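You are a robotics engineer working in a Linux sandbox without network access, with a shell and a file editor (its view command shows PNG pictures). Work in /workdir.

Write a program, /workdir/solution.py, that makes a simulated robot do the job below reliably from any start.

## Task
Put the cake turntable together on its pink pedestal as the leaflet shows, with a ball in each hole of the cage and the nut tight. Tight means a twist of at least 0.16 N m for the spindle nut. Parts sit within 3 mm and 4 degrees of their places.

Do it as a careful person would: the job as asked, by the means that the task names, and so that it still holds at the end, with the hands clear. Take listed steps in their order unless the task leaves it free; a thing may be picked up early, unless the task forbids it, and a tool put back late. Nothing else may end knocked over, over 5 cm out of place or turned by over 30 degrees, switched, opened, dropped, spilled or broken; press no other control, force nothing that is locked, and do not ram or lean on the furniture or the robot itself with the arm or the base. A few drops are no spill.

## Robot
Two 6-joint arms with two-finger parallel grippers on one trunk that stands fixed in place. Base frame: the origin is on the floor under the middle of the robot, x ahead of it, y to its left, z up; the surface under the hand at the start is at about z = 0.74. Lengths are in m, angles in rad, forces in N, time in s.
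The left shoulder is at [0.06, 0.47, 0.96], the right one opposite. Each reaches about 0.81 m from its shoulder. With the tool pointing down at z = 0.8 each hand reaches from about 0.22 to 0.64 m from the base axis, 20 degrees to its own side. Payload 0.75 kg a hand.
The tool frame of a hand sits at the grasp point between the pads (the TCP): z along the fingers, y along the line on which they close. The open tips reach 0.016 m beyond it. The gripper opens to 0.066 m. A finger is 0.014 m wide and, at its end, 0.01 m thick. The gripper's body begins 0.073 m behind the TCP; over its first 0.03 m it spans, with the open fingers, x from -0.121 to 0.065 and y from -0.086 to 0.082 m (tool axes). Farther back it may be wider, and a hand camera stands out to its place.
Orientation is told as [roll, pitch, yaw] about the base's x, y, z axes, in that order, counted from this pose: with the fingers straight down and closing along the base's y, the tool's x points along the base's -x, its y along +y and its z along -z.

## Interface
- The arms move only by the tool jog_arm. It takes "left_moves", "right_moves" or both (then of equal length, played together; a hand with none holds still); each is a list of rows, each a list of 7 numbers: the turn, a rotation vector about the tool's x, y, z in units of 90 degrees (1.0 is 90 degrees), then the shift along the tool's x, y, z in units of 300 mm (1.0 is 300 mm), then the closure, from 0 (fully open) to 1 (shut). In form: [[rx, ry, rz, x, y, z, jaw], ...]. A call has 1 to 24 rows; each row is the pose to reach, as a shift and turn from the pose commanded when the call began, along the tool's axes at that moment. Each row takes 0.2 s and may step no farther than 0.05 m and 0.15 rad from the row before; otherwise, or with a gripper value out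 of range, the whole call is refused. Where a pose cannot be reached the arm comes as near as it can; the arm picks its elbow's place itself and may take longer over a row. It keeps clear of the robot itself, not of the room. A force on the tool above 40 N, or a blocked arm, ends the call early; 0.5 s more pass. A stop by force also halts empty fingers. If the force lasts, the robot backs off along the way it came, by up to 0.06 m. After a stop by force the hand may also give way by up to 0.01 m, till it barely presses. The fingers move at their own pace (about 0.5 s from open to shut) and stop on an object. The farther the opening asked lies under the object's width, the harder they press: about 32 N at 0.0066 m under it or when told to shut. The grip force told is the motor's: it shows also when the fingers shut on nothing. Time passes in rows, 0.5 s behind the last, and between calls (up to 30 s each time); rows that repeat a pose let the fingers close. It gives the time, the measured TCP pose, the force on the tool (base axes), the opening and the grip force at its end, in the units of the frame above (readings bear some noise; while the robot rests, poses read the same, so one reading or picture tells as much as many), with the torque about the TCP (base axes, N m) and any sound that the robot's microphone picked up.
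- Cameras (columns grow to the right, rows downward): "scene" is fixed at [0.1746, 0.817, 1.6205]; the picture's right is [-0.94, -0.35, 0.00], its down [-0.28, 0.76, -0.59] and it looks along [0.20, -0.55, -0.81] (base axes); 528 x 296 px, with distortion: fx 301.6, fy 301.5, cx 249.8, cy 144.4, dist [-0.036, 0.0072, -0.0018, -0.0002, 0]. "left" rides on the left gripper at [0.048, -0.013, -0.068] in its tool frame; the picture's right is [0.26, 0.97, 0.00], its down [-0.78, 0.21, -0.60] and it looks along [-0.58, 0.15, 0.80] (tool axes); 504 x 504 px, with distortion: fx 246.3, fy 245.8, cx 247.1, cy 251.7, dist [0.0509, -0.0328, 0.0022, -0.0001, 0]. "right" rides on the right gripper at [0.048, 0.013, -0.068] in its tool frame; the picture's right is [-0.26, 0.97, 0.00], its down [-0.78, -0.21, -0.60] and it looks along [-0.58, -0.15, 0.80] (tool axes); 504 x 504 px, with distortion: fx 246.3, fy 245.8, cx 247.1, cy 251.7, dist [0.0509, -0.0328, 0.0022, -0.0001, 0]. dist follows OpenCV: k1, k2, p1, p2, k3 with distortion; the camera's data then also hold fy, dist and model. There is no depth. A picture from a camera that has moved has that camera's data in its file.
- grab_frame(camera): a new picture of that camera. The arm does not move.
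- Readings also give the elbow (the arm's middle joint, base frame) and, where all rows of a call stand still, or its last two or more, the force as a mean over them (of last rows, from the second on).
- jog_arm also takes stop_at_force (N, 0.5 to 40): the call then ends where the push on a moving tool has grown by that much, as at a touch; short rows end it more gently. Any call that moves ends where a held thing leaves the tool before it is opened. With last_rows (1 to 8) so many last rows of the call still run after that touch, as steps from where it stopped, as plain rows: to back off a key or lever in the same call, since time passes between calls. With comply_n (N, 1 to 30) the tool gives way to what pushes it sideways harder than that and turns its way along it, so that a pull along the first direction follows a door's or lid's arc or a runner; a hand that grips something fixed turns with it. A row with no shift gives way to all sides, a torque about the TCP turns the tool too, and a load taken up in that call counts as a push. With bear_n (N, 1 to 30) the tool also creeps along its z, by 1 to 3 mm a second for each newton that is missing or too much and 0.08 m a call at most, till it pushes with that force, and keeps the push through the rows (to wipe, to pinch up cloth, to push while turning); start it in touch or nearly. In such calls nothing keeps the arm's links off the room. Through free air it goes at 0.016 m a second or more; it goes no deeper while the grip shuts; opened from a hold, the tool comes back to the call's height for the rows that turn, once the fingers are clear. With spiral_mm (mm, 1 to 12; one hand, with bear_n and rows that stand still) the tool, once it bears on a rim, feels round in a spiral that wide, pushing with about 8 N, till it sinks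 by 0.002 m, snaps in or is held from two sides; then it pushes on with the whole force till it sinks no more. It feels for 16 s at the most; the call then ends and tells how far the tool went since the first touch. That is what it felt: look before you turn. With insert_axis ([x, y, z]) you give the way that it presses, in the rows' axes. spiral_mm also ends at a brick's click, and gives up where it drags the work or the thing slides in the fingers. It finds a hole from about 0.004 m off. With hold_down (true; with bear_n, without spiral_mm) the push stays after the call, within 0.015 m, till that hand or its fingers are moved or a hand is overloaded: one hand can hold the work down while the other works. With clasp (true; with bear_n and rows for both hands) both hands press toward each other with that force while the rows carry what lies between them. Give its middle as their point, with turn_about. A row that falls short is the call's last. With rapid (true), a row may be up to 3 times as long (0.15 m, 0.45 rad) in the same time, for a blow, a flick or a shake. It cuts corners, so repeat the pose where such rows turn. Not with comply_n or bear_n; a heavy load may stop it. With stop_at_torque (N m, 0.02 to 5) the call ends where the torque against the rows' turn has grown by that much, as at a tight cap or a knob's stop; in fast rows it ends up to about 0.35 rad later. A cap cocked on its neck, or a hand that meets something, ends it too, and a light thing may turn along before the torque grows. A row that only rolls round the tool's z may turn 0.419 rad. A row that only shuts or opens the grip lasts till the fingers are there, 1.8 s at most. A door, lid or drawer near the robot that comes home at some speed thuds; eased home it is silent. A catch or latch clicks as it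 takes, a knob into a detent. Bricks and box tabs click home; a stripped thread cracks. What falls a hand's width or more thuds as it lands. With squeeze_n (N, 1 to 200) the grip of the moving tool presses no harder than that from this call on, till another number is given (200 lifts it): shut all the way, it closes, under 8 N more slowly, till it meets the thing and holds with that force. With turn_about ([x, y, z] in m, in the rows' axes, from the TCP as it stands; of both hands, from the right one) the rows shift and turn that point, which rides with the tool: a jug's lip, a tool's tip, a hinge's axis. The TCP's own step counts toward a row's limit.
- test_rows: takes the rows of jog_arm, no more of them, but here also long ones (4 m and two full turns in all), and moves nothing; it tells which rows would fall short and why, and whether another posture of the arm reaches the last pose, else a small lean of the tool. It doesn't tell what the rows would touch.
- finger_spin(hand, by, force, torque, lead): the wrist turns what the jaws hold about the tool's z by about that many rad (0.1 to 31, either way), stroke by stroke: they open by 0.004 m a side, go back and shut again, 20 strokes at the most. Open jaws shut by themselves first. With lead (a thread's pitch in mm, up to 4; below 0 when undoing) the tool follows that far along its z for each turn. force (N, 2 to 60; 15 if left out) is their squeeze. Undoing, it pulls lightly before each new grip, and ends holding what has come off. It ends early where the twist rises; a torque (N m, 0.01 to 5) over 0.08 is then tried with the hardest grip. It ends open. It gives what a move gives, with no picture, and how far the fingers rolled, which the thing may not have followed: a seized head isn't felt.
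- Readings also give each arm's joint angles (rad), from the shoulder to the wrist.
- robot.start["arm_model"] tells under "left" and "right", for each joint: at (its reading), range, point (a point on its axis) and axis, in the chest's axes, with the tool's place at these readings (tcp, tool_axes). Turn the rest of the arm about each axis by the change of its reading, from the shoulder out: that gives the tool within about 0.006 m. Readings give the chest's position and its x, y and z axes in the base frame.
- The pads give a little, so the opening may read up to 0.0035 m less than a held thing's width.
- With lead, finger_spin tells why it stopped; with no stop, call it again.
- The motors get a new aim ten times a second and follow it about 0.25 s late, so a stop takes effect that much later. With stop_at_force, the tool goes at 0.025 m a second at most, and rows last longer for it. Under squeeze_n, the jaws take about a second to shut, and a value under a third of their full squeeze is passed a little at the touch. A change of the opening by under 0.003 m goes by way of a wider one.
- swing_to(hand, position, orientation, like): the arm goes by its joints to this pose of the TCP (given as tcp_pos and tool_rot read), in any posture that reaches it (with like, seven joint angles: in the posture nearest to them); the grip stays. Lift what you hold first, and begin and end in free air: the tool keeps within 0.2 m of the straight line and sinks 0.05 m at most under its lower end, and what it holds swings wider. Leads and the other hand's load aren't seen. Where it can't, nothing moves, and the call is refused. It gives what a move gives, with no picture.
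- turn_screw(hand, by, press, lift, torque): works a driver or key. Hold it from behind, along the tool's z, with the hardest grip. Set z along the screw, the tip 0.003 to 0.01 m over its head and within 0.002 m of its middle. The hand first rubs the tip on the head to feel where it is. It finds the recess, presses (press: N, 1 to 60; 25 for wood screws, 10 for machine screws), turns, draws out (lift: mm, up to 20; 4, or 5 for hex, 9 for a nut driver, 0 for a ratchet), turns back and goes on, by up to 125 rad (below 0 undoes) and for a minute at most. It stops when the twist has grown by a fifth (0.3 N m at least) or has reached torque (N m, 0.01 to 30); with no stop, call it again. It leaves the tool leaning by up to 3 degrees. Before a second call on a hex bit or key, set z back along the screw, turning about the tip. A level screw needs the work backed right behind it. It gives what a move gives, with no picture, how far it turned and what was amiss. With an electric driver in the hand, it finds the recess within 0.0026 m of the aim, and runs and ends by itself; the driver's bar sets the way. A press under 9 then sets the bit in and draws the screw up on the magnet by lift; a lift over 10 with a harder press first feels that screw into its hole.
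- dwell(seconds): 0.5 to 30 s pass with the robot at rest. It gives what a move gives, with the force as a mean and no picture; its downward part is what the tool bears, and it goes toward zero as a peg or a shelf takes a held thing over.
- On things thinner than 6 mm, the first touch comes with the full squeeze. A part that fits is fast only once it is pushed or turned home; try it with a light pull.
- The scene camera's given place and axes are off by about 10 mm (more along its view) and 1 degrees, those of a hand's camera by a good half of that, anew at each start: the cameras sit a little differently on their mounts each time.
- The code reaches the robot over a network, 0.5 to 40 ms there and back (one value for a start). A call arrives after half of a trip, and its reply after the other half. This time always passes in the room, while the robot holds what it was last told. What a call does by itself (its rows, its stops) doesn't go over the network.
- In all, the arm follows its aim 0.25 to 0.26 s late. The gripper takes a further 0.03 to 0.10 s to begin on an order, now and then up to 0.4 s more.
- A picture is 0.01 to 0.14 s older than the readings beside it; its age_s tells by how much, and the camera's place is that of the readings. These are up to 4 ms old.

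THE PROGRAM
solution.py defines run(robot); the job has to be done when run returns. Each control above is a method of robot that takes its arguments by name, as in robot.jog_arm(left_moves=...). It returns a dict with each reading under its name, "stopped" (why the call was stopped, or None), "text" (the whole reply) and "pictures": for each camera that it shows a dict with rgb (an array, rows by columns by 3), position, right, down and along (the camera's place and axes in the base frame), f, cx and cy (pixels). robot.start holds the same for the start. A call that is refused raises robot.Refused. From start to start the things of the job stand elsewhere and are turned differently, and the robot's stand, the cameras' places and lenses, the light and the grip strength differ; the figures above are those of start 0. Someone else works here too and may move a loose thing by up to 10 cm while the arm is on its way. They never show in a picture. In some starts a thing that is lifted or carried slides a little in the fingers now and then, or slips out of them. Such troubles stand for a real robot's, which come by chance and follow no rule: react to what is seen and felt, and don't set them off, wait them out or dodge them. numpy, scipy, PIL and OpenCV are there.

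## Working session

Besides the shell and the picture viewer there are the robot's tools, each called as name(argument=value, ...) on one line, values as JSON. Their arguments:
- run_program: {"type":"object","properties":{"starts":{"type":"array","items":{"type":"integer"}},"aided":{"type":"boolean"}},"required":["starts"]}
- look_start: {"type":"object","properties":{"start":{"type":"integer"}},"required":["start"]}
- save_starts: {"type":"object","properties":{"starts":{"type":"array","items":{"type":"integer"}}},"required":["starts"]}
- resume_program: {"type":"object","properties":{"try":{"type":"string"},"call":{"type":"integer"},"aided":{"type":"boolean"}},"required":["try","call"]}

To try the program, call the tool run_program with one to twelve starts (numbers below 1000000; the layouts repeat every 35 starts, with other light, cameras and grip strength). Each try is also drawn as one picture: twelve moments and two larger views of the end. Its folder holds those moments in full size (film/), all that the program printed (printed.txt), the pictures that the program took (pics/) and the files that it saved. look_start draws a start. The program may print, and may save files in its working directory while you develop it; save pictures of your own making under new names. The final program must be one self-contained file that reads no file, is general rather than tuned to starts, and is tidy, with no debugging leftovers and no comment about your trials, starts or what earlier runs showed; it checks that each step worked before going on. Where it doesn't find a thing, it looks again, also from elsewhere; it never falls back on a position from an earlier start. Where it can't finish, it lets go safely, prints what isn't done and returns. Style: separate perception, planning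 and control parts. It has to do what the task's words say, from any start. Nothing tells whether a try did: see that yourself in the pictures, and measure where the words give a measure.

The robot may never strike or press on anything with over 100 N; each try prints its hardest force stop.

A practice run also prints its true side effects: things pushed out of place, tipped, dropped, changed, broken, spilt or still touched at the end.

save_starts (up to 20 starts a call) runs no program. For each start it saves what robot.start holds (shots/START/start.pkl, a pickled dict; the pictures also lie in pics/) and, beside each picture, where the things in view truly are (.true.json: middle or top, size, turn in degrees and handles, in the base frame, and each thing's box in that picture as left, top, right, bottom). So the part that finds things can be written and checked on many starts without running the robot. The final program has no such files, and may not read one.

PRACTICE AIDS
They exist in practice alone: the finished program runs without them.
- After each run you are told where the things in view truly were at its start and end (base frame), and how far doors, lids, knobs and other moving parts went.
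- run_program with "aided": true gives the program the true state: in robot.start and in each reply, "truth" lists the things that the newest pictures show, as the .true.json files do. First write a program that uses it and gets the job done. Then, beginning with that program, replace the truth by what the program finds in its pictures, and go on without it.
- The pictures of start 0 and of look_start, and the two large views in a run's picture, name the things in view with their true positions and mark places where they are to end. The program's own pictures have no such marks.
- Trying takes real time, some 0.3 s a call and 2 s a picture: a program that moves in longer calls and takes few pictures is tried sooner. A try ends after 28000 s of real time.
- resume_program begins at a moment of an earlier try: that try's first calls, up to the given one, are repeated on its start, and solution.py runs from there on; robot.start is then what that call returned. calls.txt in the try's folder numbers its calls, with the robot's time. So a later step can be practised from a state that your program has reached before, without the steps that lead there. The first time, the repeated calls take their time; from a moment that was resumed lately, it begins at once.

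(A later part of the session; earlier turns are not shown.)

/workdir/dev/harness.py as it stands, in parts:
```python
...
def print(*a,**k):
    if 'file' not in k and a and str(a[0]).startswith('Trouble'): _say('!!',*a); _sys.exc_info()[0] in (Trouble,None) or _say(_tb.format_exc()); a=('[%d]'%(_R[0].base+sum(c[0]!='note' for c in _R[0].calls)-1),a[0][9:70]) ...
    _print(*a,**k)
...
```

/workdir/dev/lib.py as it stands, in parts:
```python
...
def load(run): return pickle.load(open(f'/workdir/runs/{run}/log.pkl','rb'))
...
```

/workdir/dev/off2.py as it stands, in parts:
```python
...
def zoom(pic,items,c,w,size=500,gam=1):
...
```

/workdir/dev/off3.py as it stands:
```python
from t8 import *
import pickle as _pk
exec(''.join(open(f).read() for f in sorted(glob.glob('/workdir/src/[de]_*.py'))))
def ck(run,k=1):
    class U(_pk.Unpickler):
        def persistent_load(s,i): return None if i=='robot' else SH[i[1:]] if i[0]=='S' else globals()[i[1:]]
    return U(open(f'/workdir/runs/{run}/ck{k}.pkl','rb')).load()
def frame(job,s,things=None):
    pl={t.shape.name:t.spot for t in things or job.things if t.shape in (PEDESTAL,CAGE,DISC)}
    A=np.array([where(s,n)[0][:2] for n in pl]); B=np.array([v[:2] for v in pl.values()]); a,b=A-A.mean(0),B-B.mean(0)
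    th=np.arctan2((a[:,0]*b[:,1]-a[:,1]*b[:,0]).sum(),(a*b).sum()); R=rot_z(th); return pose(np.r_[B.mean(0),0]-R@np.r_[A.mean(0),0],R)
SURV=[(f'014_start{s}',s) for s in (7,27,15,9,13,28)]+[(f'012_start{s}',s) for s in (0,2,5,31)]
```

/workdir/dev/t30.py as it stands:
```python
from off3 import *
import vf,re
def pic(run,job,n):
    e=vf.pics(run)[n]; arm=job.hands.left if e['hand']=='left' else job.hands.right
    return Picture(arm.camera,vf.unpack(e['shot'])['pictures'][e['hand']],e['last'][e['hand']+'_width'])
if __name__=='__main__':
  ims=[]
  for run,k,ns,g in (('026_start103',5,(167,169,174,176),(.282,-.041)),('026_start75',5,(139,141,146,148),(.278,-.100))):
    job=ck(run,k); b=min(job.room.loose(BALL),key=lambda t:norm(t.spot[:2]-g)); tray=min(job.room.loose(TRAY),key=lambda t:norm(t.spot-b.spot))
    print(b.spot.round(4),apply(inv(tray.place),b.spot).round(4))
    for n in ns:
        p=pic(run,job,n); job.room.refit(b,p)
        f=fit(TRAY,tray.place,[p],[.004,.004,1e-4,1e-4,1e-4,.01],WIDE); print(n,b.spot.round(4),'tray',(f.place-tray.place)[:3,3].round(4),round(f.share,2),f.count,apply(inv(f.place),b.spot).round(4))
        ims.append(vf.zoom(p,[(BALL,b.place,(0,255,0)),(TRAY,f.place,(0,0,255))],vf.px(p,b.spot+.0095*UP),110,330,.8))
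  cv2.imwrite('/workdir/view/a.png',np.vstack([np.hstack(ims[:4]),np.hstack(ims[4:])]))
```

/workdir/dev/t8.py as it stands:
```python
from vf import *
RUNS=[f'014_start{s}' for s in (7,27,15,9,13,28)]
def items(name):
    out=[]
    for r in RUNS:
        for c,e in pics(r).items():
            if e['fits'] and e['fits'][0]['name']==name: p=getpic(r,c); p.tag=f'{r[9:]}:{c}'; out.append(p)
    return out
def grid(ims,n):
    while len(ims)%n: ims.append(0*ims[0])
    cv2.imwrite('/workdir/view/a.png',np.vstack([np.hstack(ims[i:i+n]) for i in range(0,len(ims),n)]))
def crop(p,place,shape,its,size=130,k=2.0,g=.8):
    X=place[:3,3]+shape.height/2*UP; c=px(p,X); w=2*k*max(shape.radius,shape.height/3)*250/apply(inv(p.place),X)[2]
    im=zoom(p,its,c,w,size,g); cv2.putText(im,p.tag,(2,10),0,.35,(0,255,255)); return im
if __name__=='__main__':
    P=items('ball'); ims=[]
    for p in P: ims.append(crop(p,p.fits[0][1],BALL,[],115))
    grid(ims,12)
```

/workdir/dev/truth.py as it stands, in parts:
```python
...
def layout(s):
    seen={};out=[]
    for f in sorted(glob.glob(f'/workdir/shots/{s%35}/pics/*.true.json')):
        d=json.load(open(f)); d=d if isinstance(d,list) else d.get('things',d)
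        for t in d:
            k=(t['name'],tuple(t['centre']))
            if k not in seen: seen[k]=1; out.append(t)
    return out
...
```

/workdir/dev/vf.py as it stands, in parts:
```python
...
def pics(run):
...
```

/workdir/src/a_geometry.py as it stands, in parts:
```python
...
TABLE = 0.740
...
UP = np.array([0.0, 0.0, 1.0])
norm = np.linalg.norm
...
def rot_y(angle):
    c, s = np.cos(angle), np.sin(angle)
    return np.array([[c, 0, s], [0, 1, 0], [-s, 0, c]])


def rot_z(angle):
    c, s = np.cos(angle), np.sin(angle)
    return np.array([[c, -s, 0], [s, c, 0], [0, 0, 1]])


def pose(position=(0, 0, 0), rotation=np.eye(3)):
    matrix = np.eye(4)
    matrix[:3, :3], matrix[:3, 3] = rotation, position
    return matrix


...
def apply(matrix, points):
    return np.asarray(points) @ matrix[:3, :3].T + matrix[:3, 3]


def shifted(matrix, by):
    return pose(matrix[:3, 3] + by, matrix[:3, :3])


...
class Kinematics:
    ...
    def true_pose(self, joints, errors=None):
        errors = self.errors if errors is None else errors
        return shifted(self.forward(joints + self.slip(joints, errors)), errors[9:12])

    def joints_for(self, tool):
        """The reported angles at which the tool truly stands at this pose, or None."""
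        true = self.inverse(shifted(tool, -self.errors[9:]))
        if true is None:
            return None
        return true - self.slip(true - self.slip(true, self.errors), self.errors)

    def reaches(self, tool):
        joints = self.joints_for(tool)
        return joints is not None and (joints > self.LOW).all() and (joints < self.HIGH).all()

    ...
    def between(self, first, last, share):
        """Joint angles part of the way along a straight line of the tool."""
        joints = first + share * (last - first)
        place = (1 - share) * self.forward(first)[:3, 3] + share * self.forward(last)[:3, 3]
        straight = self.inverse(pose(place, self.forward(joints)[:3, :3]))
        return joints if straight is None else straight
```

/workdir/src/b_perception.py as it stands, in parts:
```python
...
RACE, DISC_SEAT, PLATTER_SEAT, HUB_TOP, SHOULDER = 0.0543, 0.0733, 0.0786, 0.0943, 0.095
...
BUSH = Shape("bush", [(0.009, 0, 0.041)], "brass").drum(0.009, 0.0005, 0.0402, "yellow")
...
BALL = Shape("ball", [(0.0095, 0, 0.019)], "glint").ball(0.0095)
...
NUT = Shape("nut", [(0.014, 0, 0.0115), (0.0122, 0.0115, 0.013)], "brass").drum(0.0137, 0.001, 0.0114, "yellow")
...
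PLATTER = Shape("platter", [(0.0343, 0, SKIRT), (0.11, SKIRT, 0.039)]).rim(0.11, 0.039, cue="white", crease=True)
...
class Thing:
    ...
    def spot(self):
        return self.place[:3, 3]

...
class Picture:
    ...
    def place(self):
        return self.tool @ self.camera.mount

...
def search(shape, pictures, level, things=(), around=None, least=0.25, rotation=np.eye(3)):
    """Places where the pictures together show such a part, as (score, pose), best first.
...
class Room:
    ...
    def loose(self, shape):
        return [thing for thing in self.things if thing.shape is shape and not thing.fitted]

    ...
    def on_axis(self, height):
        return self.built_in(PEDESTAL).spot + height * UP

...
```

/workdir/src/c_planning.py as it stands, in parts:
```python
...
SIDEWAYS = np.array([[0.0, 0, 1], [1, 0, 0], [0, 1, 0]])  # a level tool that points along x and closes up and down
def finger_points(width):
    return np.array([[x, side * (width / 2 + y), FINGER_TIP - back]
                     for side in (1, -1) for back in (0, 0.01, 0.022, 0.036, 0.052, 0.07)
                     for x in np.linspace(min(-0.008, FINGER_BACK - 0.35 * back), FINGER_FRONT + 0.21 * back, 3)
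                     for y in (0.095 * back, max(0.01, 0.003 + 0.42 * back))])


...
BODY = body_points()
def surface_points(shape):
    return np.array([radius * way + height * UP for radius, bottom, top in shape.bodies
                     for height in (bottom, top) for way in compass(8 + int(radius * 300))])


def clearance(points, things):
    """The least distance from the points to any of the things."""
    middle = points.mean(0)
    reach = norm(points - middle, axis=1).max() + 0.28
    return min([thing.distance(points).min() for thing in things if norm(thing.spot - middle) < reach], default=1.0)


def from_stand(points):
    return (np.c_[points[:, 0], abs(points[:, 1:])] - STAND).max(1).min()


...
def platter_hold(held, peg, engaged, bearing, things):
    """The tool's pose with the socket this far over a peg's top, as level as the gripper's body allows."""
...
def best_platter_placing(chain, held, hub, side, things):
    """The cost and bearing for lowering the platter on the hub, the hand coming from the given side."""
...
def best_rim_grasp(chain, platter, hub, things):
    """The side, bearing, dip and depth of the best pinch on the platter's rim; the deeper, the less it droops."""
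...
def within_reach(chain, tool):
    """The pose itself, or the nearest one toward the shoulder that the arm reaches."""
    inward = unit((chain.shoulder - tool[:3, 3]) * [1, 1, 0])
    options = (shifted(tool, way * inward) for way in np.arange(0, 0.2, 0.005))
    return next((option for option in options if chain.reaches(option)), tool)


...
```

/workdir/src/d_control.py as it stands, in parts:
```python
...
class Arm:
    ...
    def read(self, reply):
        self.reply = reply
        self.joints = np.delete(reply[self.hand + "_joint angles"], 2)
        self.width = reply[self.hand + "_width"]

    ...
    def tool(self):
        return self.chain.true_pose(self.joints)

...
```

```bash
cd /workdir/dev && export OMP_NUM_THREADS=1 OPENBLAS_NUM_THREADS=1 && cat truth.py; cat dry.py; ls ../shots | wc -l; python3 - <<'EOF'
import json,glob
print(open(glob.glob('/workdir/shots/24/**/*scene.true.json',recursive=True)[0]).read()[:3500])
EOF
```

```text
import json,glob,numpy as np
def layout(s):
    seen={};out=[]
    for f in sorted(glob.glob(f'/workdir/shots/{s%35}/pics/*.true.json')):
        d=json.load(open(f)); d=d if isinstance(d,list) else d.get('things',d)
        for t in d:
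            k=(t['name'],tuple(t['centre']))
            if k not in seen: seen[k]=1; out.append(t)
    return out
def where(s,n): return [np.array(t['centre']) for t in layout(s) if n in t['name']]
if __name__=='__main__':
    L=np.array([.06,.47]);R=np.array([.06,-.47])
    for s in range(35):
        T=layout(s); g=lambda n:[t for t in T if n in t['name']]
        d=lambda t:'%2.0f/%2.0f'%(100*np.linalg.norm(t['centre'][:2]-L),100*np.linalg.norm(t['centre'][:2]-R))
        xy=lambda t:'%d,%d'%(round(t['centre'][0]*100),round(t['centre'][1]*100))
        print(s,'ped',*map(xy,g('pedestal')),*map(d,g('pedestal')),'cage',*map(xy,g('cage')),*map(d,g('cage')),'disc',*map(d,g('disc')),'tray',[(xy(t),int(t['yaw'])) for t in g('tray')],'pl',*map(xy,g('platter')[:1]),[t['centre'][2] for t in g('platter')[:1]],'lf',[(xy(t),int(t['yaw'])) for t in g('leaflet')],'b',*map(d,g('steel')))
from t22 import *
import sys
from multiprocessing import Pool
def full_world(s,rng=None):
    L=layout(s); g=lambda n:[t for t in L if t['name']==n]; T=[]
    T.append(Thing(PEDESTAL,pose(np.r_[g('turntable pedestal')[0]['centre'][:2],TABLE]),True))
    w=world(s)
    if w is None: return None
    T+=[t for t in w[0] if t.shape in (TRAY,POST,LEAFLET,PLATTER)]
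    for n,sh in (('brass bush',BUSH),('ball cage',CAGE),('steel ball',BALL),('bearing disc',DISC),('spindle nut',NUT)):
        for t in g(n):
            p=np.r_[t['centre'][:2],0]; p[2]=floor_at(p,T); T.append(Thing(sh,pose(p)))
    return T
class FArm:
    def __init__(s,hand):
        s.hand=hand; sg=-1 if hand=='left' else 1; s.chain=Kinematics([.06,-sg*.47,.96],sg); s.tool=pose([.32,-sg*.5,.97],attitude(0)); s.width=.04
    def move(s,*t,**k):
        for x in t:
            if s.chain.joints_for(x) is None: raise Trouble('reach')
        s.tool=t[-1]
lean=lambda t:np.arccos(min(1,-t[2,2]))
class FH(Hands):
    def __init__(s,room): s.left,s.right=s.arms=[FArm('left'),FArm('right')]; s.room,s.load,s.last_seen,s.log=room,None,{},[]
    def check_stack(s,p): pass
    def view(s,arm,tool): s.travel(arm,tool)
    def take(s,arm,thing,tool):
        g=GRIPS[thing.shape]; arm.width=g.opening; s.travel(arm,shifted(tool,(thing.shape.height-g.height+.045)*UP))
        s.room.things.remove(thing); s.load=Load(arm,thing,(lambda h:thing.shape.turned_over(h) if h[2,2]>0 else h)(inv(tool)@thing.place),[]); arm.move(shifted(tool,.04*UP)); arm.width=g.width
        s.log.append('%s%d%s'%(arm.hand[0],round(lean(tool)*10),'^'*int(thing.lying and tool[2,0]>0)))
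    def put(s,spot,up,fitted,rot=None):
        arm=s.load.arm; tool=s.placing(spot,rot); s.travel(arm,shifted(tool,up*UP)); t=s.load.thing; s.load=None; t.place=pose(spot); t.fitted=fitted; s.room.things.append(t); arm.tool=shifted(tool,.045*UP)
        if t.shape is BALL and lean(tool)>.25: s.log.append('/%d'%round(lean(tool)*10))
    def set_down(s,spot): s.put(spot,.035,False); s.log.append('>')
def dry(s):
    T=full_world(s)
    if T is None: return f'{s} -'
    room=Room(); room.things=T; h=FH(room); t0=time.process_time()
    try:
        for sh,rest in ((BUSH,RACE),(CAGE,RACE),*[(BALL,i) for i in range(6)],(DISC,DISC_SEAT),(NUT,NUT_START)):
            h.log.append(' '+sh.name[0].upper()+':' if sh is not BALL else ' ')
            if not room.loose(sh): h.log.append('?'); continue
            if sh is BALL: h.fetch(sh,room.pocket(rest)+.0062*UP); h.put(room.pocket(rest)+.0062*UP,.04,True); T[-1].place=pose(room.pocket(rest))
            elif sh is NUT: h.fetch(sh,room.on_axis(rest),[h.left],[0.]); h.put(room.on_axis(rest),.033,True,nut_attitude(h.left.chain,room.on_axis(NUT_START),STROKE))
            else: h.fetch(sh,room.on_axis(rest)); h.put(room.on_axis(rest),THREAD_TOP-rest+.03,True)
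        P=room.loose(PLATTER)[0]; ch=h.left.chain; side,b,dip,depth=best_rim_grasp(ch,P,room.on_axis(HUB_TOP),room.things); O=room.besides(P)
        c,b2=best_platter_placing(ch,hanging(depth),room.on_axis(HUB_TOP),side,O)
        h.log.append(' P:%d dip%.2f d%.0f c%.1f t%.1f'%(side,dip,depth*1e3,c,b2-ch.heading_to(room.on_axis(0))))
    except Trouble as e: h.log.append(' !! '+str(e))
    return '%d %.2f'%(s,norm((room.on_axis(0)-h.left.chain.shoulder)[:2]))+''.join(h.log)+' %.0fs'%(time.process_time()-t0)
if __name__=='__main__':
    for r in Pool(8).imap(dry,[int(a) for a in sys.argv[1:]] or range(35)): print(r,flush=True)
35
{"time_s": 0.0, "things": [{"name": "turntable pedestal", "centre": [0.369, 0.228, 0.794], "size": [0.17, 0.17, 0.109], "yaw": -2.0, "tilt": 0, "foot_top_z": [0.74, 0.849], "box": [204, 102, 255, 152]}, {"name": "brass bush", "centre": [0.347, 0.648, 0.765], "size": [0.018, 0.018, 0.041], "yaw": -37.0, "tilt": 0, "foot_top_z": [0.744, 0.785], "box": [189, 56, 194, 63]}, {"name": "ball cage", "centre": [0.375, -0.004, 0.753], "size": [0.128, 0.128, 0.018], "yaw": -160.0, "tilt": 0, "foot_top_z": [0.744, 0.761], "box": [225, 169, 278, 209]}, {"name": "steel ball", "centre": [0.563, -0.086, 0.753], "size": [0.019, 0.019, 0.019], "yaw": 36.0, "tilt": 35, "foot_top_z": [0.738, 0.769], "box": [333, 189, 341, 197]}, {"name": "steel ball", "centre": [0.564, 0.122, 0.749], "size": [0.019, 0.019, 0.019], "yaw": 162.0, "tilt": 0, "foot_top_z": [0.74, 0.759], "box": [300, 137, 306, 144]}, {"name": "steel ball", "centre": [0.559, -0.232, 0.749], "size": [0.019, 0.019, 0.019], "yaw": -118.0, "tilt": 0, "foot_top_z": [0.74, 0.759], "box": [362, 239, 372, 248]}, {"name": "steel ball", "centre": [0.522, 0.224, 0.749], "size": [0.019, 0.019, 0.019], "yaw": 138.0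, "tilt": 0, "foot_top_z": [0.74, 0.759], "box": [273, 119, 279, 126]}, {"name": "steel ball", "centre": [0.587, -0.126, 0.753], "size": [0.019, 0.019, 0.019], "yaw": -13.0, "tilt": 0, "foot_top_z": [0.744, 0.763], "box": [351, 199, 359, 207]}, {"name": "steel ball", "centre": [0.38, -0.216, 0.749], "size": [0.019, 0.019, 0.019], "yaw": 150.0, "tilt": 0, "foot_top_z": [0.74, 0.759], "box": [280, 255, 289, 265]}, {"name": "bearing disc", "centre": [0.54, 0.01, 0.754], "size": [0.128, 0.128, 0.021], "yaw": -90.0, "tilt": 0, "foot_top_z": [0.744, 0.765], "box": [286, 153, 337, 189]}, {"name": "turntable platter", "centre": [0.38, 0.488, 0.763], "size": [0.22, 0.22, 0.039], "yaw": -1.0, "tilt": 0, "foot_top_z": [0.744, 0.783], "box": [176, 68, 236, 98]}, {"name": "bearing tray", "centre": [0.46, -0.045, 0.746], "size": [0.28, 0.34, 0.012], "yaw": -90.0, "tilt": 0, "foot_top_z": [0.74, 0.752], "box": [210, 143, 382, 258]}, {"name": "turntable leaflet", "centre": [0.749, 0.216, 0.873], "size": [0.42, 0.193, 0.265], "yaw": -90.0, "tilt": 0, "foot_top_z": [0.74, 1.005], "box": [292, 3, 431, 164]}, {"name": "platter tray", "centre": [0.448, 0.576, 0.772], "size": [0.28, 0.34, 0.064], "yaw": -90.0, "tilt": 0, "foot_top_z": [0.74, 0.804], "box": [171, 55, 280, 86]}]}
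```

```bash
cd /workdir/dev && export OMP_NUM_THREADS=1 OPENBLAS_NUM_THREADS=1 && python3 - <<'EOF'
from truth import *
L=np.array([.06,.47])
for s in range(35):
    T=layout(s); g=lambda n:[t for t in T if n in t['name']]
    c=lambda n:np.array(g(n)[0]['centre'][:2]) if g(n) else np.full(2,np.nan)
    pl=c('turntable platter'); ped=c('pedestal')
    print(s,'ped',ped,'%.3f'%np.linalg.norm(ped-L),'pl',pl,g('turntable platter')[0]['centre'][2] if g('turntable platter') else None,'nut',c('nut'),'d %.3f'%np.linalg.norm(c('nut')-pl),'bush %.3f'%np.linalg.norm(c('bush')-pl),'balls',len(g('steel')))
EOF
ls ../runs/026_start94 ../runs/026_start94/film | head -40
```

```text
0 ped [0.339 0.259] 0.350 pl [0.505 0.565] 0.789 nut [0.338 0.494] d 0.181 bush 0.236 balls 6
1 ped [0.395 0.276] 0.387 pl [0.49  0.561] 0.789 nut [0.305 0.444] d 0.219 bush 0.343 balls 6
2 ped [0.463 0.338] 0.424 pl [0.417 0.724] 0.763 nut [0.318 0.203] d 0.530 bush 0.362 balls 6
3 ped [0.498 0.299] 0.470 pl [0.54  0.631] 0.789 nut [0.573 0.454] d 0.180 bush 0.200 balls 6
4 ped [0.346 0.298] 0.334 pl [0.498 0.573] 0.789 nut [0.599 0.287] d 0.303 bush 0.268 balls 6
5 ped [0.514 0.181] 0.538 pl [0.505 0.465] 0.789 nut [0.354 0.54 ] d 0.169 bush 0.220 balls 6
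6 ped [0.472 0.157] 0.517 pl [0.536 0.428] 0.789 nut [0.387 0.391] d 0.154 bush 0.209 balls 5
7 ped [0.446 0.099] 0.535 pl [0.411 0.505] 0.763 nut [0.314 0.39 ] d 0.150 bush 0.402 balls 6
8 ped [0.367 0.169] 0.430 pl [0.455 0.465] 0.789 nut [0.277 0.532] d 0.190 bush 0.245 balls 6
9 ped [0.469 0.272] 0.454 pl [0.533 0.572] 0.789 nut [0.377 0.49 ] d 0.176 bush 0.207 balls 6
10 ped [0.436 0.123] 0.512 pl [0.502 0.466] 0.789 nut [0.363 0.252] d 0.255 bush 0.280 balls 6
11 ped [0.432 0.251] 0.432 pl [0.491 0.596] 0.789 nut [0.336 0.412] d 0.241 bush 0.207 balls 6
12 ped [0.432 0.143] 0.495 pl [0.534 0.513] 0.789 nut [0.391 0.537] d 0.145 bush 0.264 balls 6
13 ped [0.536 0.226] 0.535 pl [0.545 0.547] 0.789 nut [0.333 0.211] d 0.397 bush 0.184 balls 6
14 ped [0.4   0.291] 0.384 pl [0.491 0.584] 0.789 nut [0.293 0.592] d 0.198 bush 0.304 balls 6
15 ped [0.481 0.276] 0.464 pl [0.373 0.67 ] 0.763 nut [0.329 0.341] d 0.332 bush 0.399 balls 6
16 ped [0.458 0.209] 0.476 pl [0.373 0.512] 0.763 nut [0.351 0.337] d 0.176 bush 0.339 balls 6
17 ped [0.363 0.071] 0.501 pl [0.505 0.365] 0.789 nut [0.264 0.312] d 0.247 bush 0.331 balls 6
18 ped [0.476 0.192] 0.500 pl [0.406 0.597] 0.763 nut [0.343 0.309] d 0.295 bush nan balls 6
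19 ped [0.46  0.241] 0.461 pl [0.494 0.588] 0.789 nut [0.462 0.398] d 0.193 bush 0.318 balls 6
20 ped [0.535 0.129] 0.585 pl [0.555 0.465] 0.789 nut [0.319 0.537] d 0.247 bush 0.181 balls 6
21 ped [0.562 0.203] 0.569 pl [0.426 0.682] 0.763 nut [0.391 0.274] d 0.409 bush 0.326 balls 6
22 ped [0.363 0.283] 0.356 pl [0.38  0.668] 0.763 nut [0.59  0.254] d 0.464 bush 0.294 balls 6
23 ped [0.428 0.215] 0.448 pl [0.395 0.595] 0.763 nut [0.576 0.201] d 0.434 bush 0.425 balls 6
24 ped [0.369 0.228] 0.392 pl [0.38  0.488] 0.763 nut [nan nan] d nan bush 0.163 balls 6
25 ped [0.489 0.229] 0.492 pl [0.501 0.524] 0.789 nut [0.296 0.294] d 0.308 bush 0.366 balls 6
26 ped [0.38  0.278] 0.373 pl [0.369 0.605] 0.763 nut [nan nan] d nan bush 0.186 balls 6
27 ped [0.486 0.357] 0.441 pl [0.406 0.772] 0.763 nut [0.314 0.494] d 0.293 bush 0.474 balls 6
28 ped [0.324 0.068] 0.481 pl [0.491 0.369] 0.789 nut [0.342 0.429] d 0.161 bush 0.183 balls 6
29 ped [0.401 0.139] 0.475 pl [0.489 0.458] 0.789 nut [0.527 0.185] d 0.276 bush 0.145 balls 6
30 ped [0.39 0.14] 0.467 pl [0.505 0.465] 0.789 nut [0.528 0.246] d 0.220 bush 0.179 balls 6
31 ped [0.444 0.29 ] 0.424 pl [0.505 0.565] 0.789 nut [0.283 0.323] d 0.328 bush 0.181 balls 6
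32 ped [0.487 0.266] 0.473 pl [0.379 0.684] 0.763 nut [0.316 0.244] d 0.444 bush 0.338 balls 6
33 ped [0.474 0.146] 0.526 pl [0.49  0.493] 0.789 nut [nan nan] d nan bush 0.162 balls 6
34 ped [0.485 0.306] 0.456 pl [0.394 0.687] 0.763 nut [0.296 0.239] d 0.459 bush 0.202 balls 6
../runs/026_start94:
calls.txt
ck0.pkl
ck1.pkl
ck10.pkl
ck11.pkl
ck2.pkl
ck3.pkl
ck4.pkl
ck5.pkl
ck6.pkl
ck7.pkl
ck8.pkl
ck9.pkl
dev.txt
film
film.png
log.pkl
pics
printed.txt
solution.py

../runs/026_start94/film:
00_0s.png
01_42s.png
02_74s.png
03_114s.png
04_171s.png
05_215s.png
06_287s.png
07_362s.png
08_451s.png
09_569s.png
10_709s.png
11_865s.png
```

```bash
cd /workdir/dev && export OMP_NUM_THREADS=1 OPENBLAS_NUM_THREADS=1 && sed -n '/STEP 11/,$p' ../runs/026_start94/dev.txt | cut -c1-160 | head -14; head -22 ../runs/026_start94/dev.txt | cut -c1-100; python3 - <<'EOF'
import vf
O=vf.pics('026_start94'); print([(k,v['hand'][0]) for k,v in O.items() if k<60])
EOF
```

```text
331 STEP 11 starting the nut
332   l move [380.0, 600.0, 980.0] lean 0.10 miss [-1.7, 1.3, -1.2] w 58.1 
334   l move [550.0, 520.0, 980.0] lean 0.00 miss [-2.3, 1.9, 0.3] w 58.1 
336   l move [380.0, 350.0, 980.0] lean 0.15 miss [-0.9, 2.9, 0.8] w 58.1 
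338   l move [530.0, 250.0, 980.0] lean 0.10 miss [-1.8, 3.1, -0.3] w 58.1 
340   l move [380.0, 100.0, 980.0] lean 0.10 miss [-0.7, 2.8, 0.8] w 58.1 
342   r move [380.0, -280.0, 980.0] lean 0.15 miss [-1.5, -0.5, 0.1] w 34.1 
344   r move [550.0, -280.0, 980.0] lean 0.00 miss [-1.5, -0.2, 1.9] w 34.1 
346   l move [320.0, 500.0, 970.0] lean 0.00 miss [-0.3, 2.8, -0.6] w 58.1 
347   r move [500.0, -100.0, 980.0] lean 0.20 miss [1.5, -0.5, 1.1] w 34.1 
349   r move [360.0, -60.0, 980.0] lean 0.10 miss [-0.7, -1.0, 0.2] w 34.1 
350 !! Trouble: no nut can be found.
351   l move [380.0, 600.0, 980.0] lean 0.10 miss [-2.2, 1.0, -1.5] w 58.1 
353   l move [550.0, 520.0, 980.0] lean 0.00 miss [-1.8, 2.8, 0.3] w 58.1 
0 STEP 0 finding the parts
45 cpu 62.522
45 pedestal [370.9, 229.0, 740.0]
45 platter [380.9, 489.3, 744.4]
45 disc [541.8, 10.5, 743.7]
45 cage [376.2, -3.2, 743.0]
45 leaflet [660.2, 221.2, 740.0]
45 tray [461.6, -44.4, 740.0]
45 tray [449.4, 575.5, 740.0]
45 bush [348.2, 652.5, 744.0]
45 post [494.4, 575.9, 744.0]
45 ball [558.7, -229.8, 740.0]
45 ball [380.1, -213.6, 740.0]
45 ball [561.9, 122.9, 740.0]
45 ball [520.9, 226.6, 740.0]
45 ball [587.4, -124.2, 744.0]
45 ball [563.0, -84.9, 744.0]
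45 STEP 1 the bush
46   l move [350.7, 654.1, 845.2] lean 0.00 miss [-0.2, -0.5, -1.6] w 39.7 
47   fit bush [347.4, 650.3, 743.3] moved [-0.1, -0.3, -0.7] tilt [-5.2, -1.2] 0.94 47
48   l move [349.9, 651.9, 814.5] lean 0.00 miss [-0.6, -0.1, -1.2] w 39.7 
49   fit bush [347.2, 650.3, 742.7] moved [-0.0, -0.1, -0.6] tilt [-5.2, -2.5] 1.0 50
[(4, 'l'), (6, 'l'), (8, 'l'), (11, 'l'), (13, 'l'), (16, 'l'), (18, 'l'), (20, 'l'), (22, 'l'), (24, 'l'), (26, 'r'), (28, 'r'), (30, 'r'), (32, 'r'), (35, 'r'), (37, 'r'), (39, 'r'), (42, 'r'), (45, 'r'), (47, 'l'), (49, 'l'), (57, 'l'), (59, 'l')]
```

```bash
cd /workdir/dev && export OMP_NUM_THREADS=1 OPENBLAS_NUM_THREADS=1 && R=026_start94; SZ=420 python3 vf.py $R:333:504:-.7 $R:335:504:-.7 $R:337:504:-.7 $R:339:504:-.7 $R:24:504:-.7 $R:47:504:-.7
```

```text
(no output)
```

View /workdir/view/a.png

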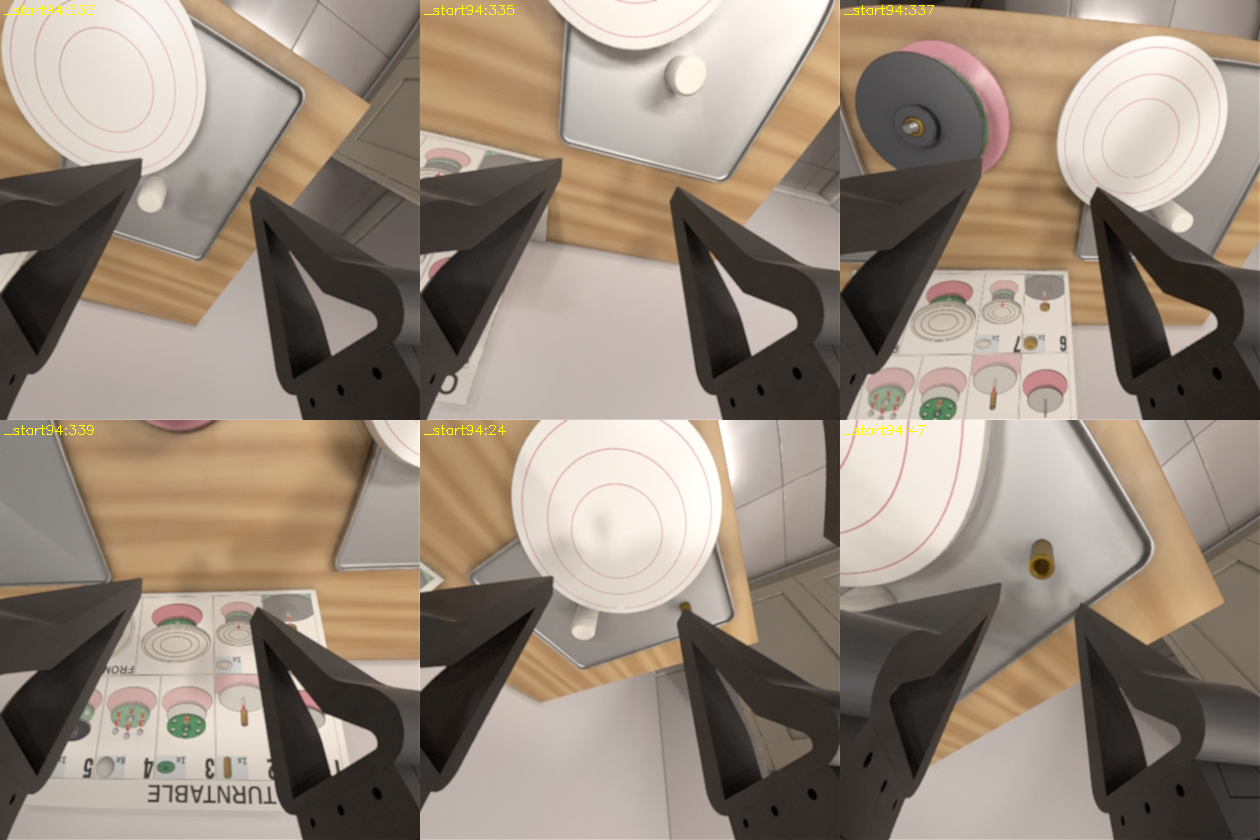

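```bash
cd /workdir/dev && export OMP_NUM_THREADS=1 OPENBLAS_NUM_THREADS=1 && R=026_start94; SZ=420 python3 vf.py $R:341:504:-.7 $R:343:504:-.7 $R:345:504:-.7 $R:348:504:-.7 $R:350:504:-.7 $R:4:504:-.7
```

```text
(no output)
```

View /workdir/view/a.png

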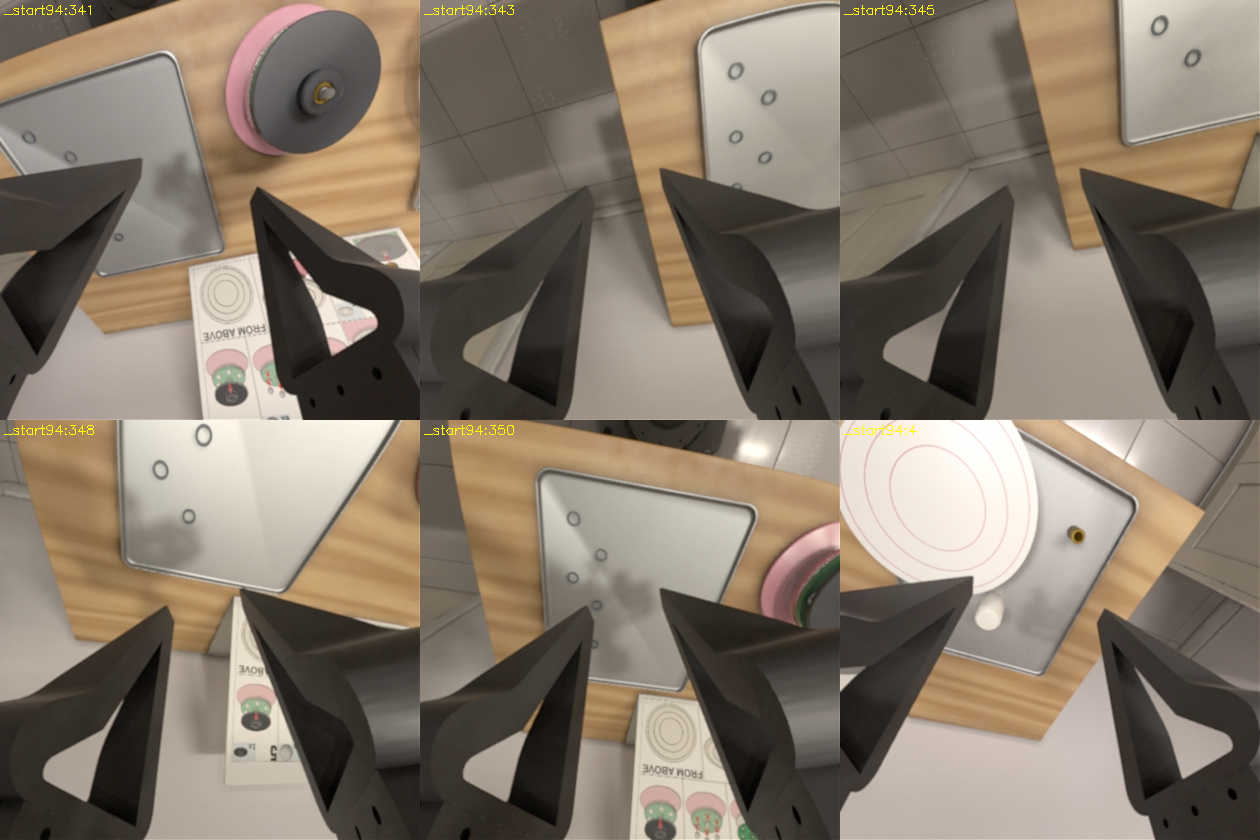

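```bash
cd /workdir/dev && export OMP_NUM_THREADS=1 OPENBLAS_NUM_THREADS=1 && cat > t31.py <<'EOF'
from off3 import *
job=ck('026_start96',13); room=job.room; ch=job.hands.left.chain
P=room.loose(PLATTER)[0]
side,b,dip,depth=best_rim_grasp(ch,P,room.on_axis(HUB_TOP),room.things); print(side,b,dip,depth)
room.things.remove(P)
for t in room.things: print(t.shape.name,t.spot.round(3))
held=pose([.0005,-.067,.0805],SIDEWAYS.T@rot_y(np.arcsin(.341)))
start=platter_hold(held,np.r_[P.spot[:2],room.on_axis(HUB_TOP)[2]],-.04,b,room.things)
c,b2=best_platter_placing(ch,held,room.on_axis(HUB_TOP),side,room.things); print(c,b2)
end=platter_hold(held,room.on_axis(HUB_TOP),-.04,b2,room.things)
print(start[:3,3],end[:3,3],ch.joints_for(start),ch.joints_for(end))
points=np.vstack([BODY,finger_points(.014),apply(held,surface_points(PLATTER))])
for inward, rise in itertools.product((0.0, 0.08,-.08), (0.0, 0.025, 0.05, 0.08, 0.12)):
    level = max(start[2, 3], end[2, 3]) + rise
    corners = [within_reach(ch, shifted(tool, [-inward, 0, level - tool[2, 3]])) for tool in (start, end)]
    if not all(ch.reaches(c) for c in corners): print(inward,rise,'unreach'); continue
    first,last=map(ch.joints_for,corners)
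    out=[]
    for s in np.linspace(0,1,9):
        q=ch.between(first,last,s); c=apply(ch.true_pose(q),points); out.append('%d/%d/%d'%(clearance(c,room.things)*1e3,1e3*(c[:,2].min()-TABLE),1e3*from_stand(c)))
    print(inward,rise,*out)
for s in np.linspace(0,1,9):
    q=ch.between(ch.joints_for(start),ch.joints_for(end),s); t=ch.true_pose(q); print(q.round(2),t[:3,3].round(3),(t@held)[:3,2].round(2),(t@held)[:3,3].round(3))
EOF
python3 t31.py
```

```text
-1 -0.977403562549104 0.44999999999999996 0.02248755490889549
pedestal [0.38 0.28 0.74]
leaflet [0.66 0.33 0.74]
tray [0.47 0.01 0.74]
tray [0.45 0.63 0.74]
post [0.49 0.64 0.74]
bush [0.38 0.28 0.8 ]
cage [0.38 0.28 0.8 ]
ball [0.43 0.27 0.8 ]
ball [0.41 0.32 0.8 ]
ball [0.37 0.32 0.8 ]
ball [0.34 0.29 0.8 ]
ball [0.35 0.24 0.8 ]
ball [0.4  0.23 0.8 ]
disc [0.38 0.28 0.81]
nut [0.38 0.28 0.84]
0.6837755117604339 -1.3326191963030234
[0.31 0.69 0.91] [0.36 0.38 0.91] [-1.22  0.86  1.8   1.24  2.14  2.02] [-0.36  0.73  2.33  1.56  1.91  1.62]
0.0 0.0 43/55/4 42/54/-17 42/53/-21 41/53/-22 41/53/-11 41/53/-1 39/54/13 27/54/26 31/55/42
0.0 0.025 68/80/0 68/79/-12 68/79/-17 67/79/-24 67/79/-21 67/79/-4 57/79/10 51/79/25 53/80/44
0.0 0.05 93/105/-5 93/105/-2 93/105/2 93/105/1 93/105/1 93/105/1 79/105/5 75/105/24 77/105/46
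0.0 0.08 unreach
0.0 0.12 unreach
0.08 0.0 73/55/-7 59/53/-27 53/52/-36 45/51/-43 41/51/-55 42/51/-54 42/52/-52 42/53/-45 41/55/-32
0.08 0.025 93/80/-4 78/78/-20 73/77/-27 67/77/-29 67/76/-29 66/77/-29 66/78/-27 67/79/-24 60/80/-20
0.08 0.05 116/105/-19 104/104/-25 93/103/-36 93/102/-24 92/102/-10 92/103/-14 91/103/-4 92/104/1 81/105/4
0.08 0.08 unreach
0.08 0.12 unreach
-0.08 0.0 43/55/76 43/54/67 45/54/65 45/54/73 48/54/82 42/54/92 42/54/101 42/54/111 39/55/122
-0.08 0.025 68/80/76 67/79/67 64/79/65 54/79/73 57/79/82 62/79/92 67/79/101 65/79/111 58/80/122
-0.08 0.05 93/105/14 93/105/4 93/105/3 94/106/22 94/106/39 93/105/57 82/105/76 78/105/99 71/105/122
-0.08 0.08 unreach
-0.08 0.12 unreach
[-1.22  0.86  1.8   1.24  2.14  2.02] [0.31 0.69 0.91] [0. 0. 1.] [0.37 0.61 0.88]
[-1.15  0.83  1.91  1.22  2.12  1.92] [0.32 0.65 0.91] [-0.02  0.01  1.  ] [0.37 0.57 0.88]
[-1.07  0.81  2.01  1.22  2.09  1.84] [0.32 0.61 0.91] [-0.03  0.02  1.  ] [0.37 0.52 0.88]
[-0.98  0.79  2.1   1.23  2.06  1.77] [0.33 0.57 0.91] [-0.03  0.03  1.  ] [0.38 0.48 0.88]
[-0.88  0.78  2.18  1.26  2.02  1.71] [0.34 0.53 0.91] [-0.03  0.04  1.  ] [0.38 0.44 0.88]
[-0.76  0.77  2.24  1.31  1.99  1.66] [0.34 0.49 0.91] [-0.03  0.04  1.  ] [0.38 0.4  0.88]
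[-0.64  0.76  2.29  1.38  1.97  1.63] [0.35 0.45 0.91] [-0.02  0.03  1.  ] [0.38 0.36 0.88]
[-0.5   0.75  2.32  1.46  1.94  1.61] [0.35 0.41 0.91] [-0.01  0.02  1.  ] [0.38 0.32 0.88]
[-0.36  0.73  2.33  1.56  1.91  1.62] [0.36 0.38 0.91] [0. 0. 1.] [0.38 0.28 0.88]
```

```bash
cd /workdir/dev && export OMP_NUM_THREADS=1 OPENBLAS_NUM_THREADS=1 && awk '$1>=143 && $1<=162' ../runs/026_start92/dev.txt | cut -c1-200; sed -n '/^14[89]\|^15[01]/p' ../runs/026_start92/calls.txt | cut -c1-250; python3 - <<'EOF'
from off3 import *
L=load('026_start92'); n=-1
for name,kw,r in L:
    if name=='note': continue
    n+=1
    if 145<=n<=152 and name!='grab_frame': print(n,name,{k:v for k,v in r.items() if k in('right_tcp_pos','right_wrist_force','right_joint angles','left_tcp_pos','left_wrist_force','stopped','left_joint angles','left_elbow')})
job=ck('026_start92',4)
for t in job.room.things: print(t.shape.name,t.spot.round(3))
print([ (t['name'],t['centre']) for t in layout(92) if 'leaf' in t['name'] or 'tray' in t['name'] or 'steel' in t['name']])
EOF
```

```text
143   fit holes [358.5, 287.4, 794.8] moved [0.0, 0.2, -0.2] tilt [-2.7, 1.1] 0.375 51
143   fit holes [358.8, 287.4, 794.7] moved [0.3, 0.3, -0.3] tilt [3.2, 3.7] 0.362 50
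143   fit holes [358.6, 287.4, 794.7] moved [0.1, 0.3, -0.3] tilt [-0.7, 3.4] 0.45 59
143   fit holes [358.7, 287.4, 794.7] moved [0.2, 0.2, -0.3] tilt [1.4, 1.1] 0.833 110
143   fit holes [358.6, 287.4, 794.8] moved [0.1, 0.3, -0.2] tilt [1.0, 2.9] 0.398 53
143   fit holes [358.5, 287.4, 794.8] moved [0.0, 0.3, -0.2] tilt [-1.4, 1.4] 0.402 53
143   fit holes [358.6, 287.5, 794.7] moved [0.1, 0.3, -0.3] tilt [-0.5, 4.2] 0.371 49
143 STEP 5 ball 3
145   l move [575.0, 118.2, 812.9] lean 0.32 miss [0.3, 0.1, 1.6] w 34.2 
147   l move [578.4, 120.1, 782.9] lean 0.32 miss [0.7, -1.3, 2.3] w 34.2 
149   l move [578.8, 117.4, 766.6] lean 0.32 miss [1.8, 0.8, 0.3] w 34.2 
150 !! Trouble: the left arm stopped short (stopped in row 5 (left hand): the force on the tool passed its limit at 40 N (the readings are from after the stop); the commanded pose is now the measured 
151   l move [582.6, 114.1, 814.5] lean 0.33 miss [-1.5, 0.5, 2.3] w 34.2 
153   l move [578.8, 118.0, 813.1] lean 0.40 miss [-1.0, -0.6, -3.5] w 34.2 
155   l move [578.5, 120.9, 783.1] lean 0.40 miss [0.2, -1.5, 2.6] w 34.2 
157   l move [578.5, 119.9, 766.8] lean 0.40 miss [0.2, 0.2, 1.0] w 34.2 
158   l move [578.5, 119.9, 758.6] lean 0.40 miss [2.3, -1.3, 2.8] w 34.2 
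159   l move [578.5, 119.9, 774.6] lean 0.40 miss [-4.4, 2.7, -9.0] w 34.2 
160   l move [578.5, 119.9, 764.6] lean 0.40 miss [0.3, 1.0, -2.9] w 34.2 
161   l move [578.5, 119.9, 758.6] lean 0.40 miss [-0.4, -0.3, 1.9] w 34.2 
162   l jaw 0 w 17.2 33.1 
148 324.3 s grab_frame
149 325.9 s jog_arm
150 327.3 s jog_arm
151 329.0 s jog_arm
145 jog_arm {'stopped': None, 'left_tcp_pos': [0.5747, 0.1047, 0.8179], 'left_wrist_force': [4.5, -2.4, 3.4], 'left_joint angles': [0.531, 1.077, 0.0, 0.641, 0.291, 1.229, -1.171], 'left_elbow': [0.3112, 0.3204, 1.0488], 'right_tcp_pos': [0.314, -0.5015, 0.9689], 'right_wrist_force': [-0.3, -1.1, 0.2], 'right_joint angles': [-0.112, -0.25, 0.0, 2.15, -0.016, 1.3, -0.101]}
147 jog_arm {'stopped': None, 'left_tcp_pos': [0.5787, 0.1054, 0.7886], 'left_wrist_force': [-10.8, 5.8, 2.4], 'left_joint angles': [0.527, 1.14, 0.0, 0.614, 0.295, 1.197, -1.185], 'left_elbow': [0.3168, 0.3182, 1.032], 'right_tcp_pos': [0.314, -0.5015, 0.9689], 'right_wrist_force': [0.3, -0.2, 0.7], 'right_joint angles': [-0.112, -0.25, 0.0, 2.15, -0.016, 1.3, -0.101]}
149 jog_arm {'stopped': None, 'left_tcp_pos': [0.5803, 0.1043, 0.7705], 'left_wrist_force': [-22.5, 13.0, 2.7], 'left_joint angles': [0.527, 1.175, 0.0, 0.606, 0.297, 1.166, -1.196], 'left_elbow': [0.3164, 0.3187, 1.0206], 'right_tcp_pos': [0.314, -0.5015, 0.9688], 'right_wrist_force': [-0.2, 0.1, -0.7], 'right_joint angles': [-0.112, -0.25, 0.0, 2.15, -0.016, 1.3, -0.101]}
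150 jog_arm {'stopped': 'stopped in row 5 (left hand): the force on the tool passed its limit at 40 N (the readings are from after the stop); the commanded pose is now the measured one', 'left_tcp_pos': [0.5824, 0.1013, 0.7773], 'left_wrist_force': [10.9, -5.6, -0.1], 'left_joint angles': [0.531, 1.173, 0.0, 0.586, 0.297, 1.173, -1.192], 'left_elbow': [0.3199, 0.3198, 1.0198], 'right_tcp_pos': [0.314, -0.5015, 0.9688], 'right_wrist_force': [0.6, -0.8, -0.5], 'right_joint angles': [-0.112, -0.25, 0.0, 2.15, -0.016, 1.3, -0.101]}
151 jog_arm {'stopped': None, 'left_tcp_pos': [0.5812, 0.1015, 0.8202], 'left_wrist_force': [-2.7, 1.1, -6.6], 'left_joint angles': [0.531, 1.117, 0.0, 0.555, 0.29, 1.264, -1.164], 'left_elbow': [0.3141, 0.3177, 1.0404], 'right_tcp_pos': [0.314, -0.5015, 0.9688], 'right_wrist_force': [-0.3, 0.2, 0.3], 'right_joint angles': [-0.112, -0.25, 0.0, 2.15, -0.016, 1.3, -0.101]}
152 swing_to {'stopped': None, 'left_tcp_pos': [0.5786, 0.1034, 0.816], 'left_wrist_force': [29.4, -16.9, -5.3], 'left_joint angles': [0.531, 1.108, 0.0, 0.583, 0.29, 1.255, -1.164], 'left_elbow': [0.3161, 0.3188, 1.0421], 'right_tcp_pos': [0.314, -0.5015, 0.9688], 'right_wrist_force': [0.5, 0.7, 0.6], 'right_joint angles': [-0.112, -0.25, 0.0, 2.15, -0.016, 1.3, -0.101]}
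platter [0.37 0.67 0.74]
pedestal [0.36 0.29 0.74]
disc [0.54 0.01 0.74]
leaflet [0.65 0.28 0.74]
tray [ 0.46 -0.04  0.74]
tray [0.44 0.57 0.74]
nut [0.59 0.26 0.74]
post [0.49 0.57 0.74]
ball [ 0.46 -0.25  0.74]
ball [0.55 0.19 0.74]
ball [0.57 0.12 0.74]
ball [ 0.47 -0.14  0.74]
ball [ 0.55 -0.11  0.74]
bush [0.36 0.29 0.8 ]
cage [0.36 0.29 0.8 ]
ball [0.41 0.28 0.8 ]
[('steel ball', [0.554, 0.18, 0.749]), ('steel ball', [0.487, 0.27, 0.749]), ('steel ball', [0.47, -0.146, 0.753]), ('steel ball', [0.55, -0.119, 0.753]), ('steel ball', [0.459, -0.254, 0.749]), ('steel ball', [0.578, 0.111, 0.749]), ('bearing tray', [0.46, -0.045, 0.746])]
```

```bash
cd /workdir/dev && export OMP_NUM_THREADS=1 OPENBLAS_NUM_THREADS=1 && cat > t32.py <<'EOF'
from t30 import *
run='026_start100'; job=ck(run,8); O=vf.pics(run)
ns=[k for k in O if 280<k<302]; print([(k,O[k]['hand'][0]) for k in ns])
ps=[pic(run,job,n) for n in ns]
g=np.array([.548,-.237,.744])
print([(round(s,2),p[:2,3].round(3).tolist()) for s,p in search(BALL,ps,TABLE+.002,job.room.things,None,.12)])
ims=[]
for n,p in zip(ns,ps):
    r=search(BALL,[p],TABLE+.002,(),(g,.012),.01)
    if r: print(n,[(round(s,2),q[:2,3].round(4).tolist()) for s,q in r[:1]],round(norm(p.place[:3,3]-g),3)); ims.append(vf.zoom(p,[],vf.px(p,g+.0095*UP),60,300,.8))
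cv2.imwrite('/workdir/view/a.png',np.hstack(ims))
EOF
python3 t32.py; grep -n "!!\|STEP" ../runs/026_start100/dev.txt | cut -c1-120
```

```text
[(281, 'l'), (284, 'l'), (286, 'l'), (288, 'l'), (290, 'l'), (292, 'l'), (294, 'r'), (296, 'r'), (299, 'r'), (301, 'r')]
[(np.float64(0.32), [0.551, -0.235]), (np.float64(0.23), [0.545, -0.196]), (np.float64(0.18), [0.345, -0.238]), (np.float64(0.18), [0.5, -0.234]), (np.float64(0.17), [0.455, -0.196]), (np.float64(0.17), [0.614, -0.27]), (np.float64(0.16), [0.25, -0.083]), (np.float64(0.13), [0.385, -0.2])]
294 [(np.float64(0.61), [0.5534, -0.2354])] 0.385
296 [(np.float64(0.5), [0.5525, -0.232])] 0.32
299 [(np.float64(0.7), [0.5461, -0.2318])] 0.338
1:0 STEP 0 finding the parts
18:39 STEP 1 the bush
28:50 !! Trouble: the left arm stopped short (stopped in row 7 (left hand): the held thing left the tool; the commanded 
64:83 STEP 2 the cage
104:116 STEP 3 ball 1
156:149 STEP 4 ball 2
189:168 STEP 5 ball 3
235:203 STEP 6 ball 4
284:243 STEP 7 ball 5
333:281 STEP 8 ball 6
344:301 !! Trouble: no ball can be found.
356:321 !! Trouble: no ball can be found.
368:341 !! Trouble: no ball can be found.
380:361 !! Trouble: no ball can be found.
392:381 !! Trouble: no ball can be found.
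404:401 !! Trouble: no ball can be found.
```

View /workdir/view/a.png

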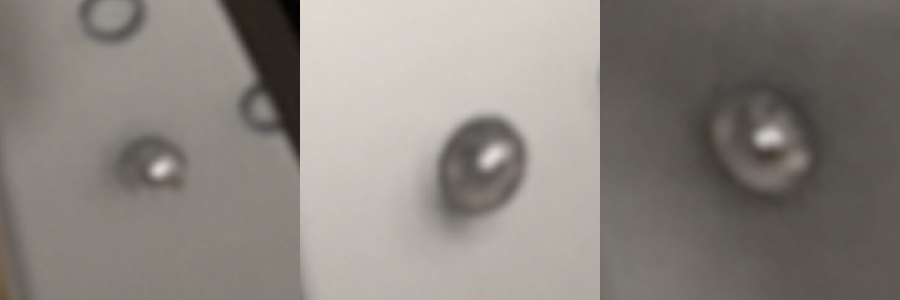

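```bash
cd /workdir/dev && export OMP_NUM_THREADS=1 OPENBLAS_NUM_THREADS=1 && cat > t33.py <<'EOF'
from t30 import *
for run,k,lo,hi in (('026_start94',11,331,351),('026_start100',8,282,302)):
    job=ck(run,k); O=vf.pics(run)
    ps=[pic(run,job,n) for n in O if lo<n<hi]
    for sh in (NUT,BUSH,BALL):
        print(run,sh.name,[(round(float(s),2),p[:2,3].round(3).tolist()) for s,p in search(sh,ps,TABLE+.002,job.room.things,None,.1)[:4]])
    print([(round(float(s),2),p[:2,3].round(3).tolist()) for t in (0,3,6,9) for s,p in search(BUSH,ps,TABLE+.002,job.room.things,None,.1,rot_z(t*np.pi/12)@rot_y(np.pi/2))[:1]])
EOF
time python3 t33.py
```

```text
026_start94 nut [(0.4, [0.264, 0.47]), (0.3, [0.464, 0.57]), (0.27, [0.482, 0.539]), (0.25, [0.49, 0.516])]
026_start94 bush [(0.3, [0.476, 0.548]), (0.28, [0.268, 0.467]), (0.21, [0.264, 0.497]), (0.2, [0.49, 0.512])]
026_start94 ball [(0.35, [0.54, -0.102]), (0.34, [0.501, -0.141]), (0.26, [0.252, -0.102]), (0.2, [0.461, -0.102])]
[(0.11, [0.448, 0.596]), (0.11, [0.25, 0.456]), (0.38, [0.265, 0.45]), (0.21, [0.482, 0.576])]
026_start100 nut [(0.23, [0.311, 0.521]), (0.15, [0.541, 0.251]), (0.14, [0.448, 0.588]), (0.13, [0.522, 0.228])]
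026_start100 bush [(0.55, [0.518, 0.246]), (0.28, [0.535, 0.246]), (0.19, [0.308, 0.523]), (0.15, [0.446, 0.582])]
026_start100 ball [(0.32, [0.551, -0.235]), (0.23, [0.545, -0.196]), (0.18, [0.614, -0.27]), (0.18, [0.345, -0.238])]
[(0.4, [0.427, 0.587]), (0.18, [0.416, 0.382]), (0.2, [0.308, 0.503]), (0.17, [0.526, 0.25])]
real	0m32.049s
user	0m21.173s
sys	0m10.348s
```

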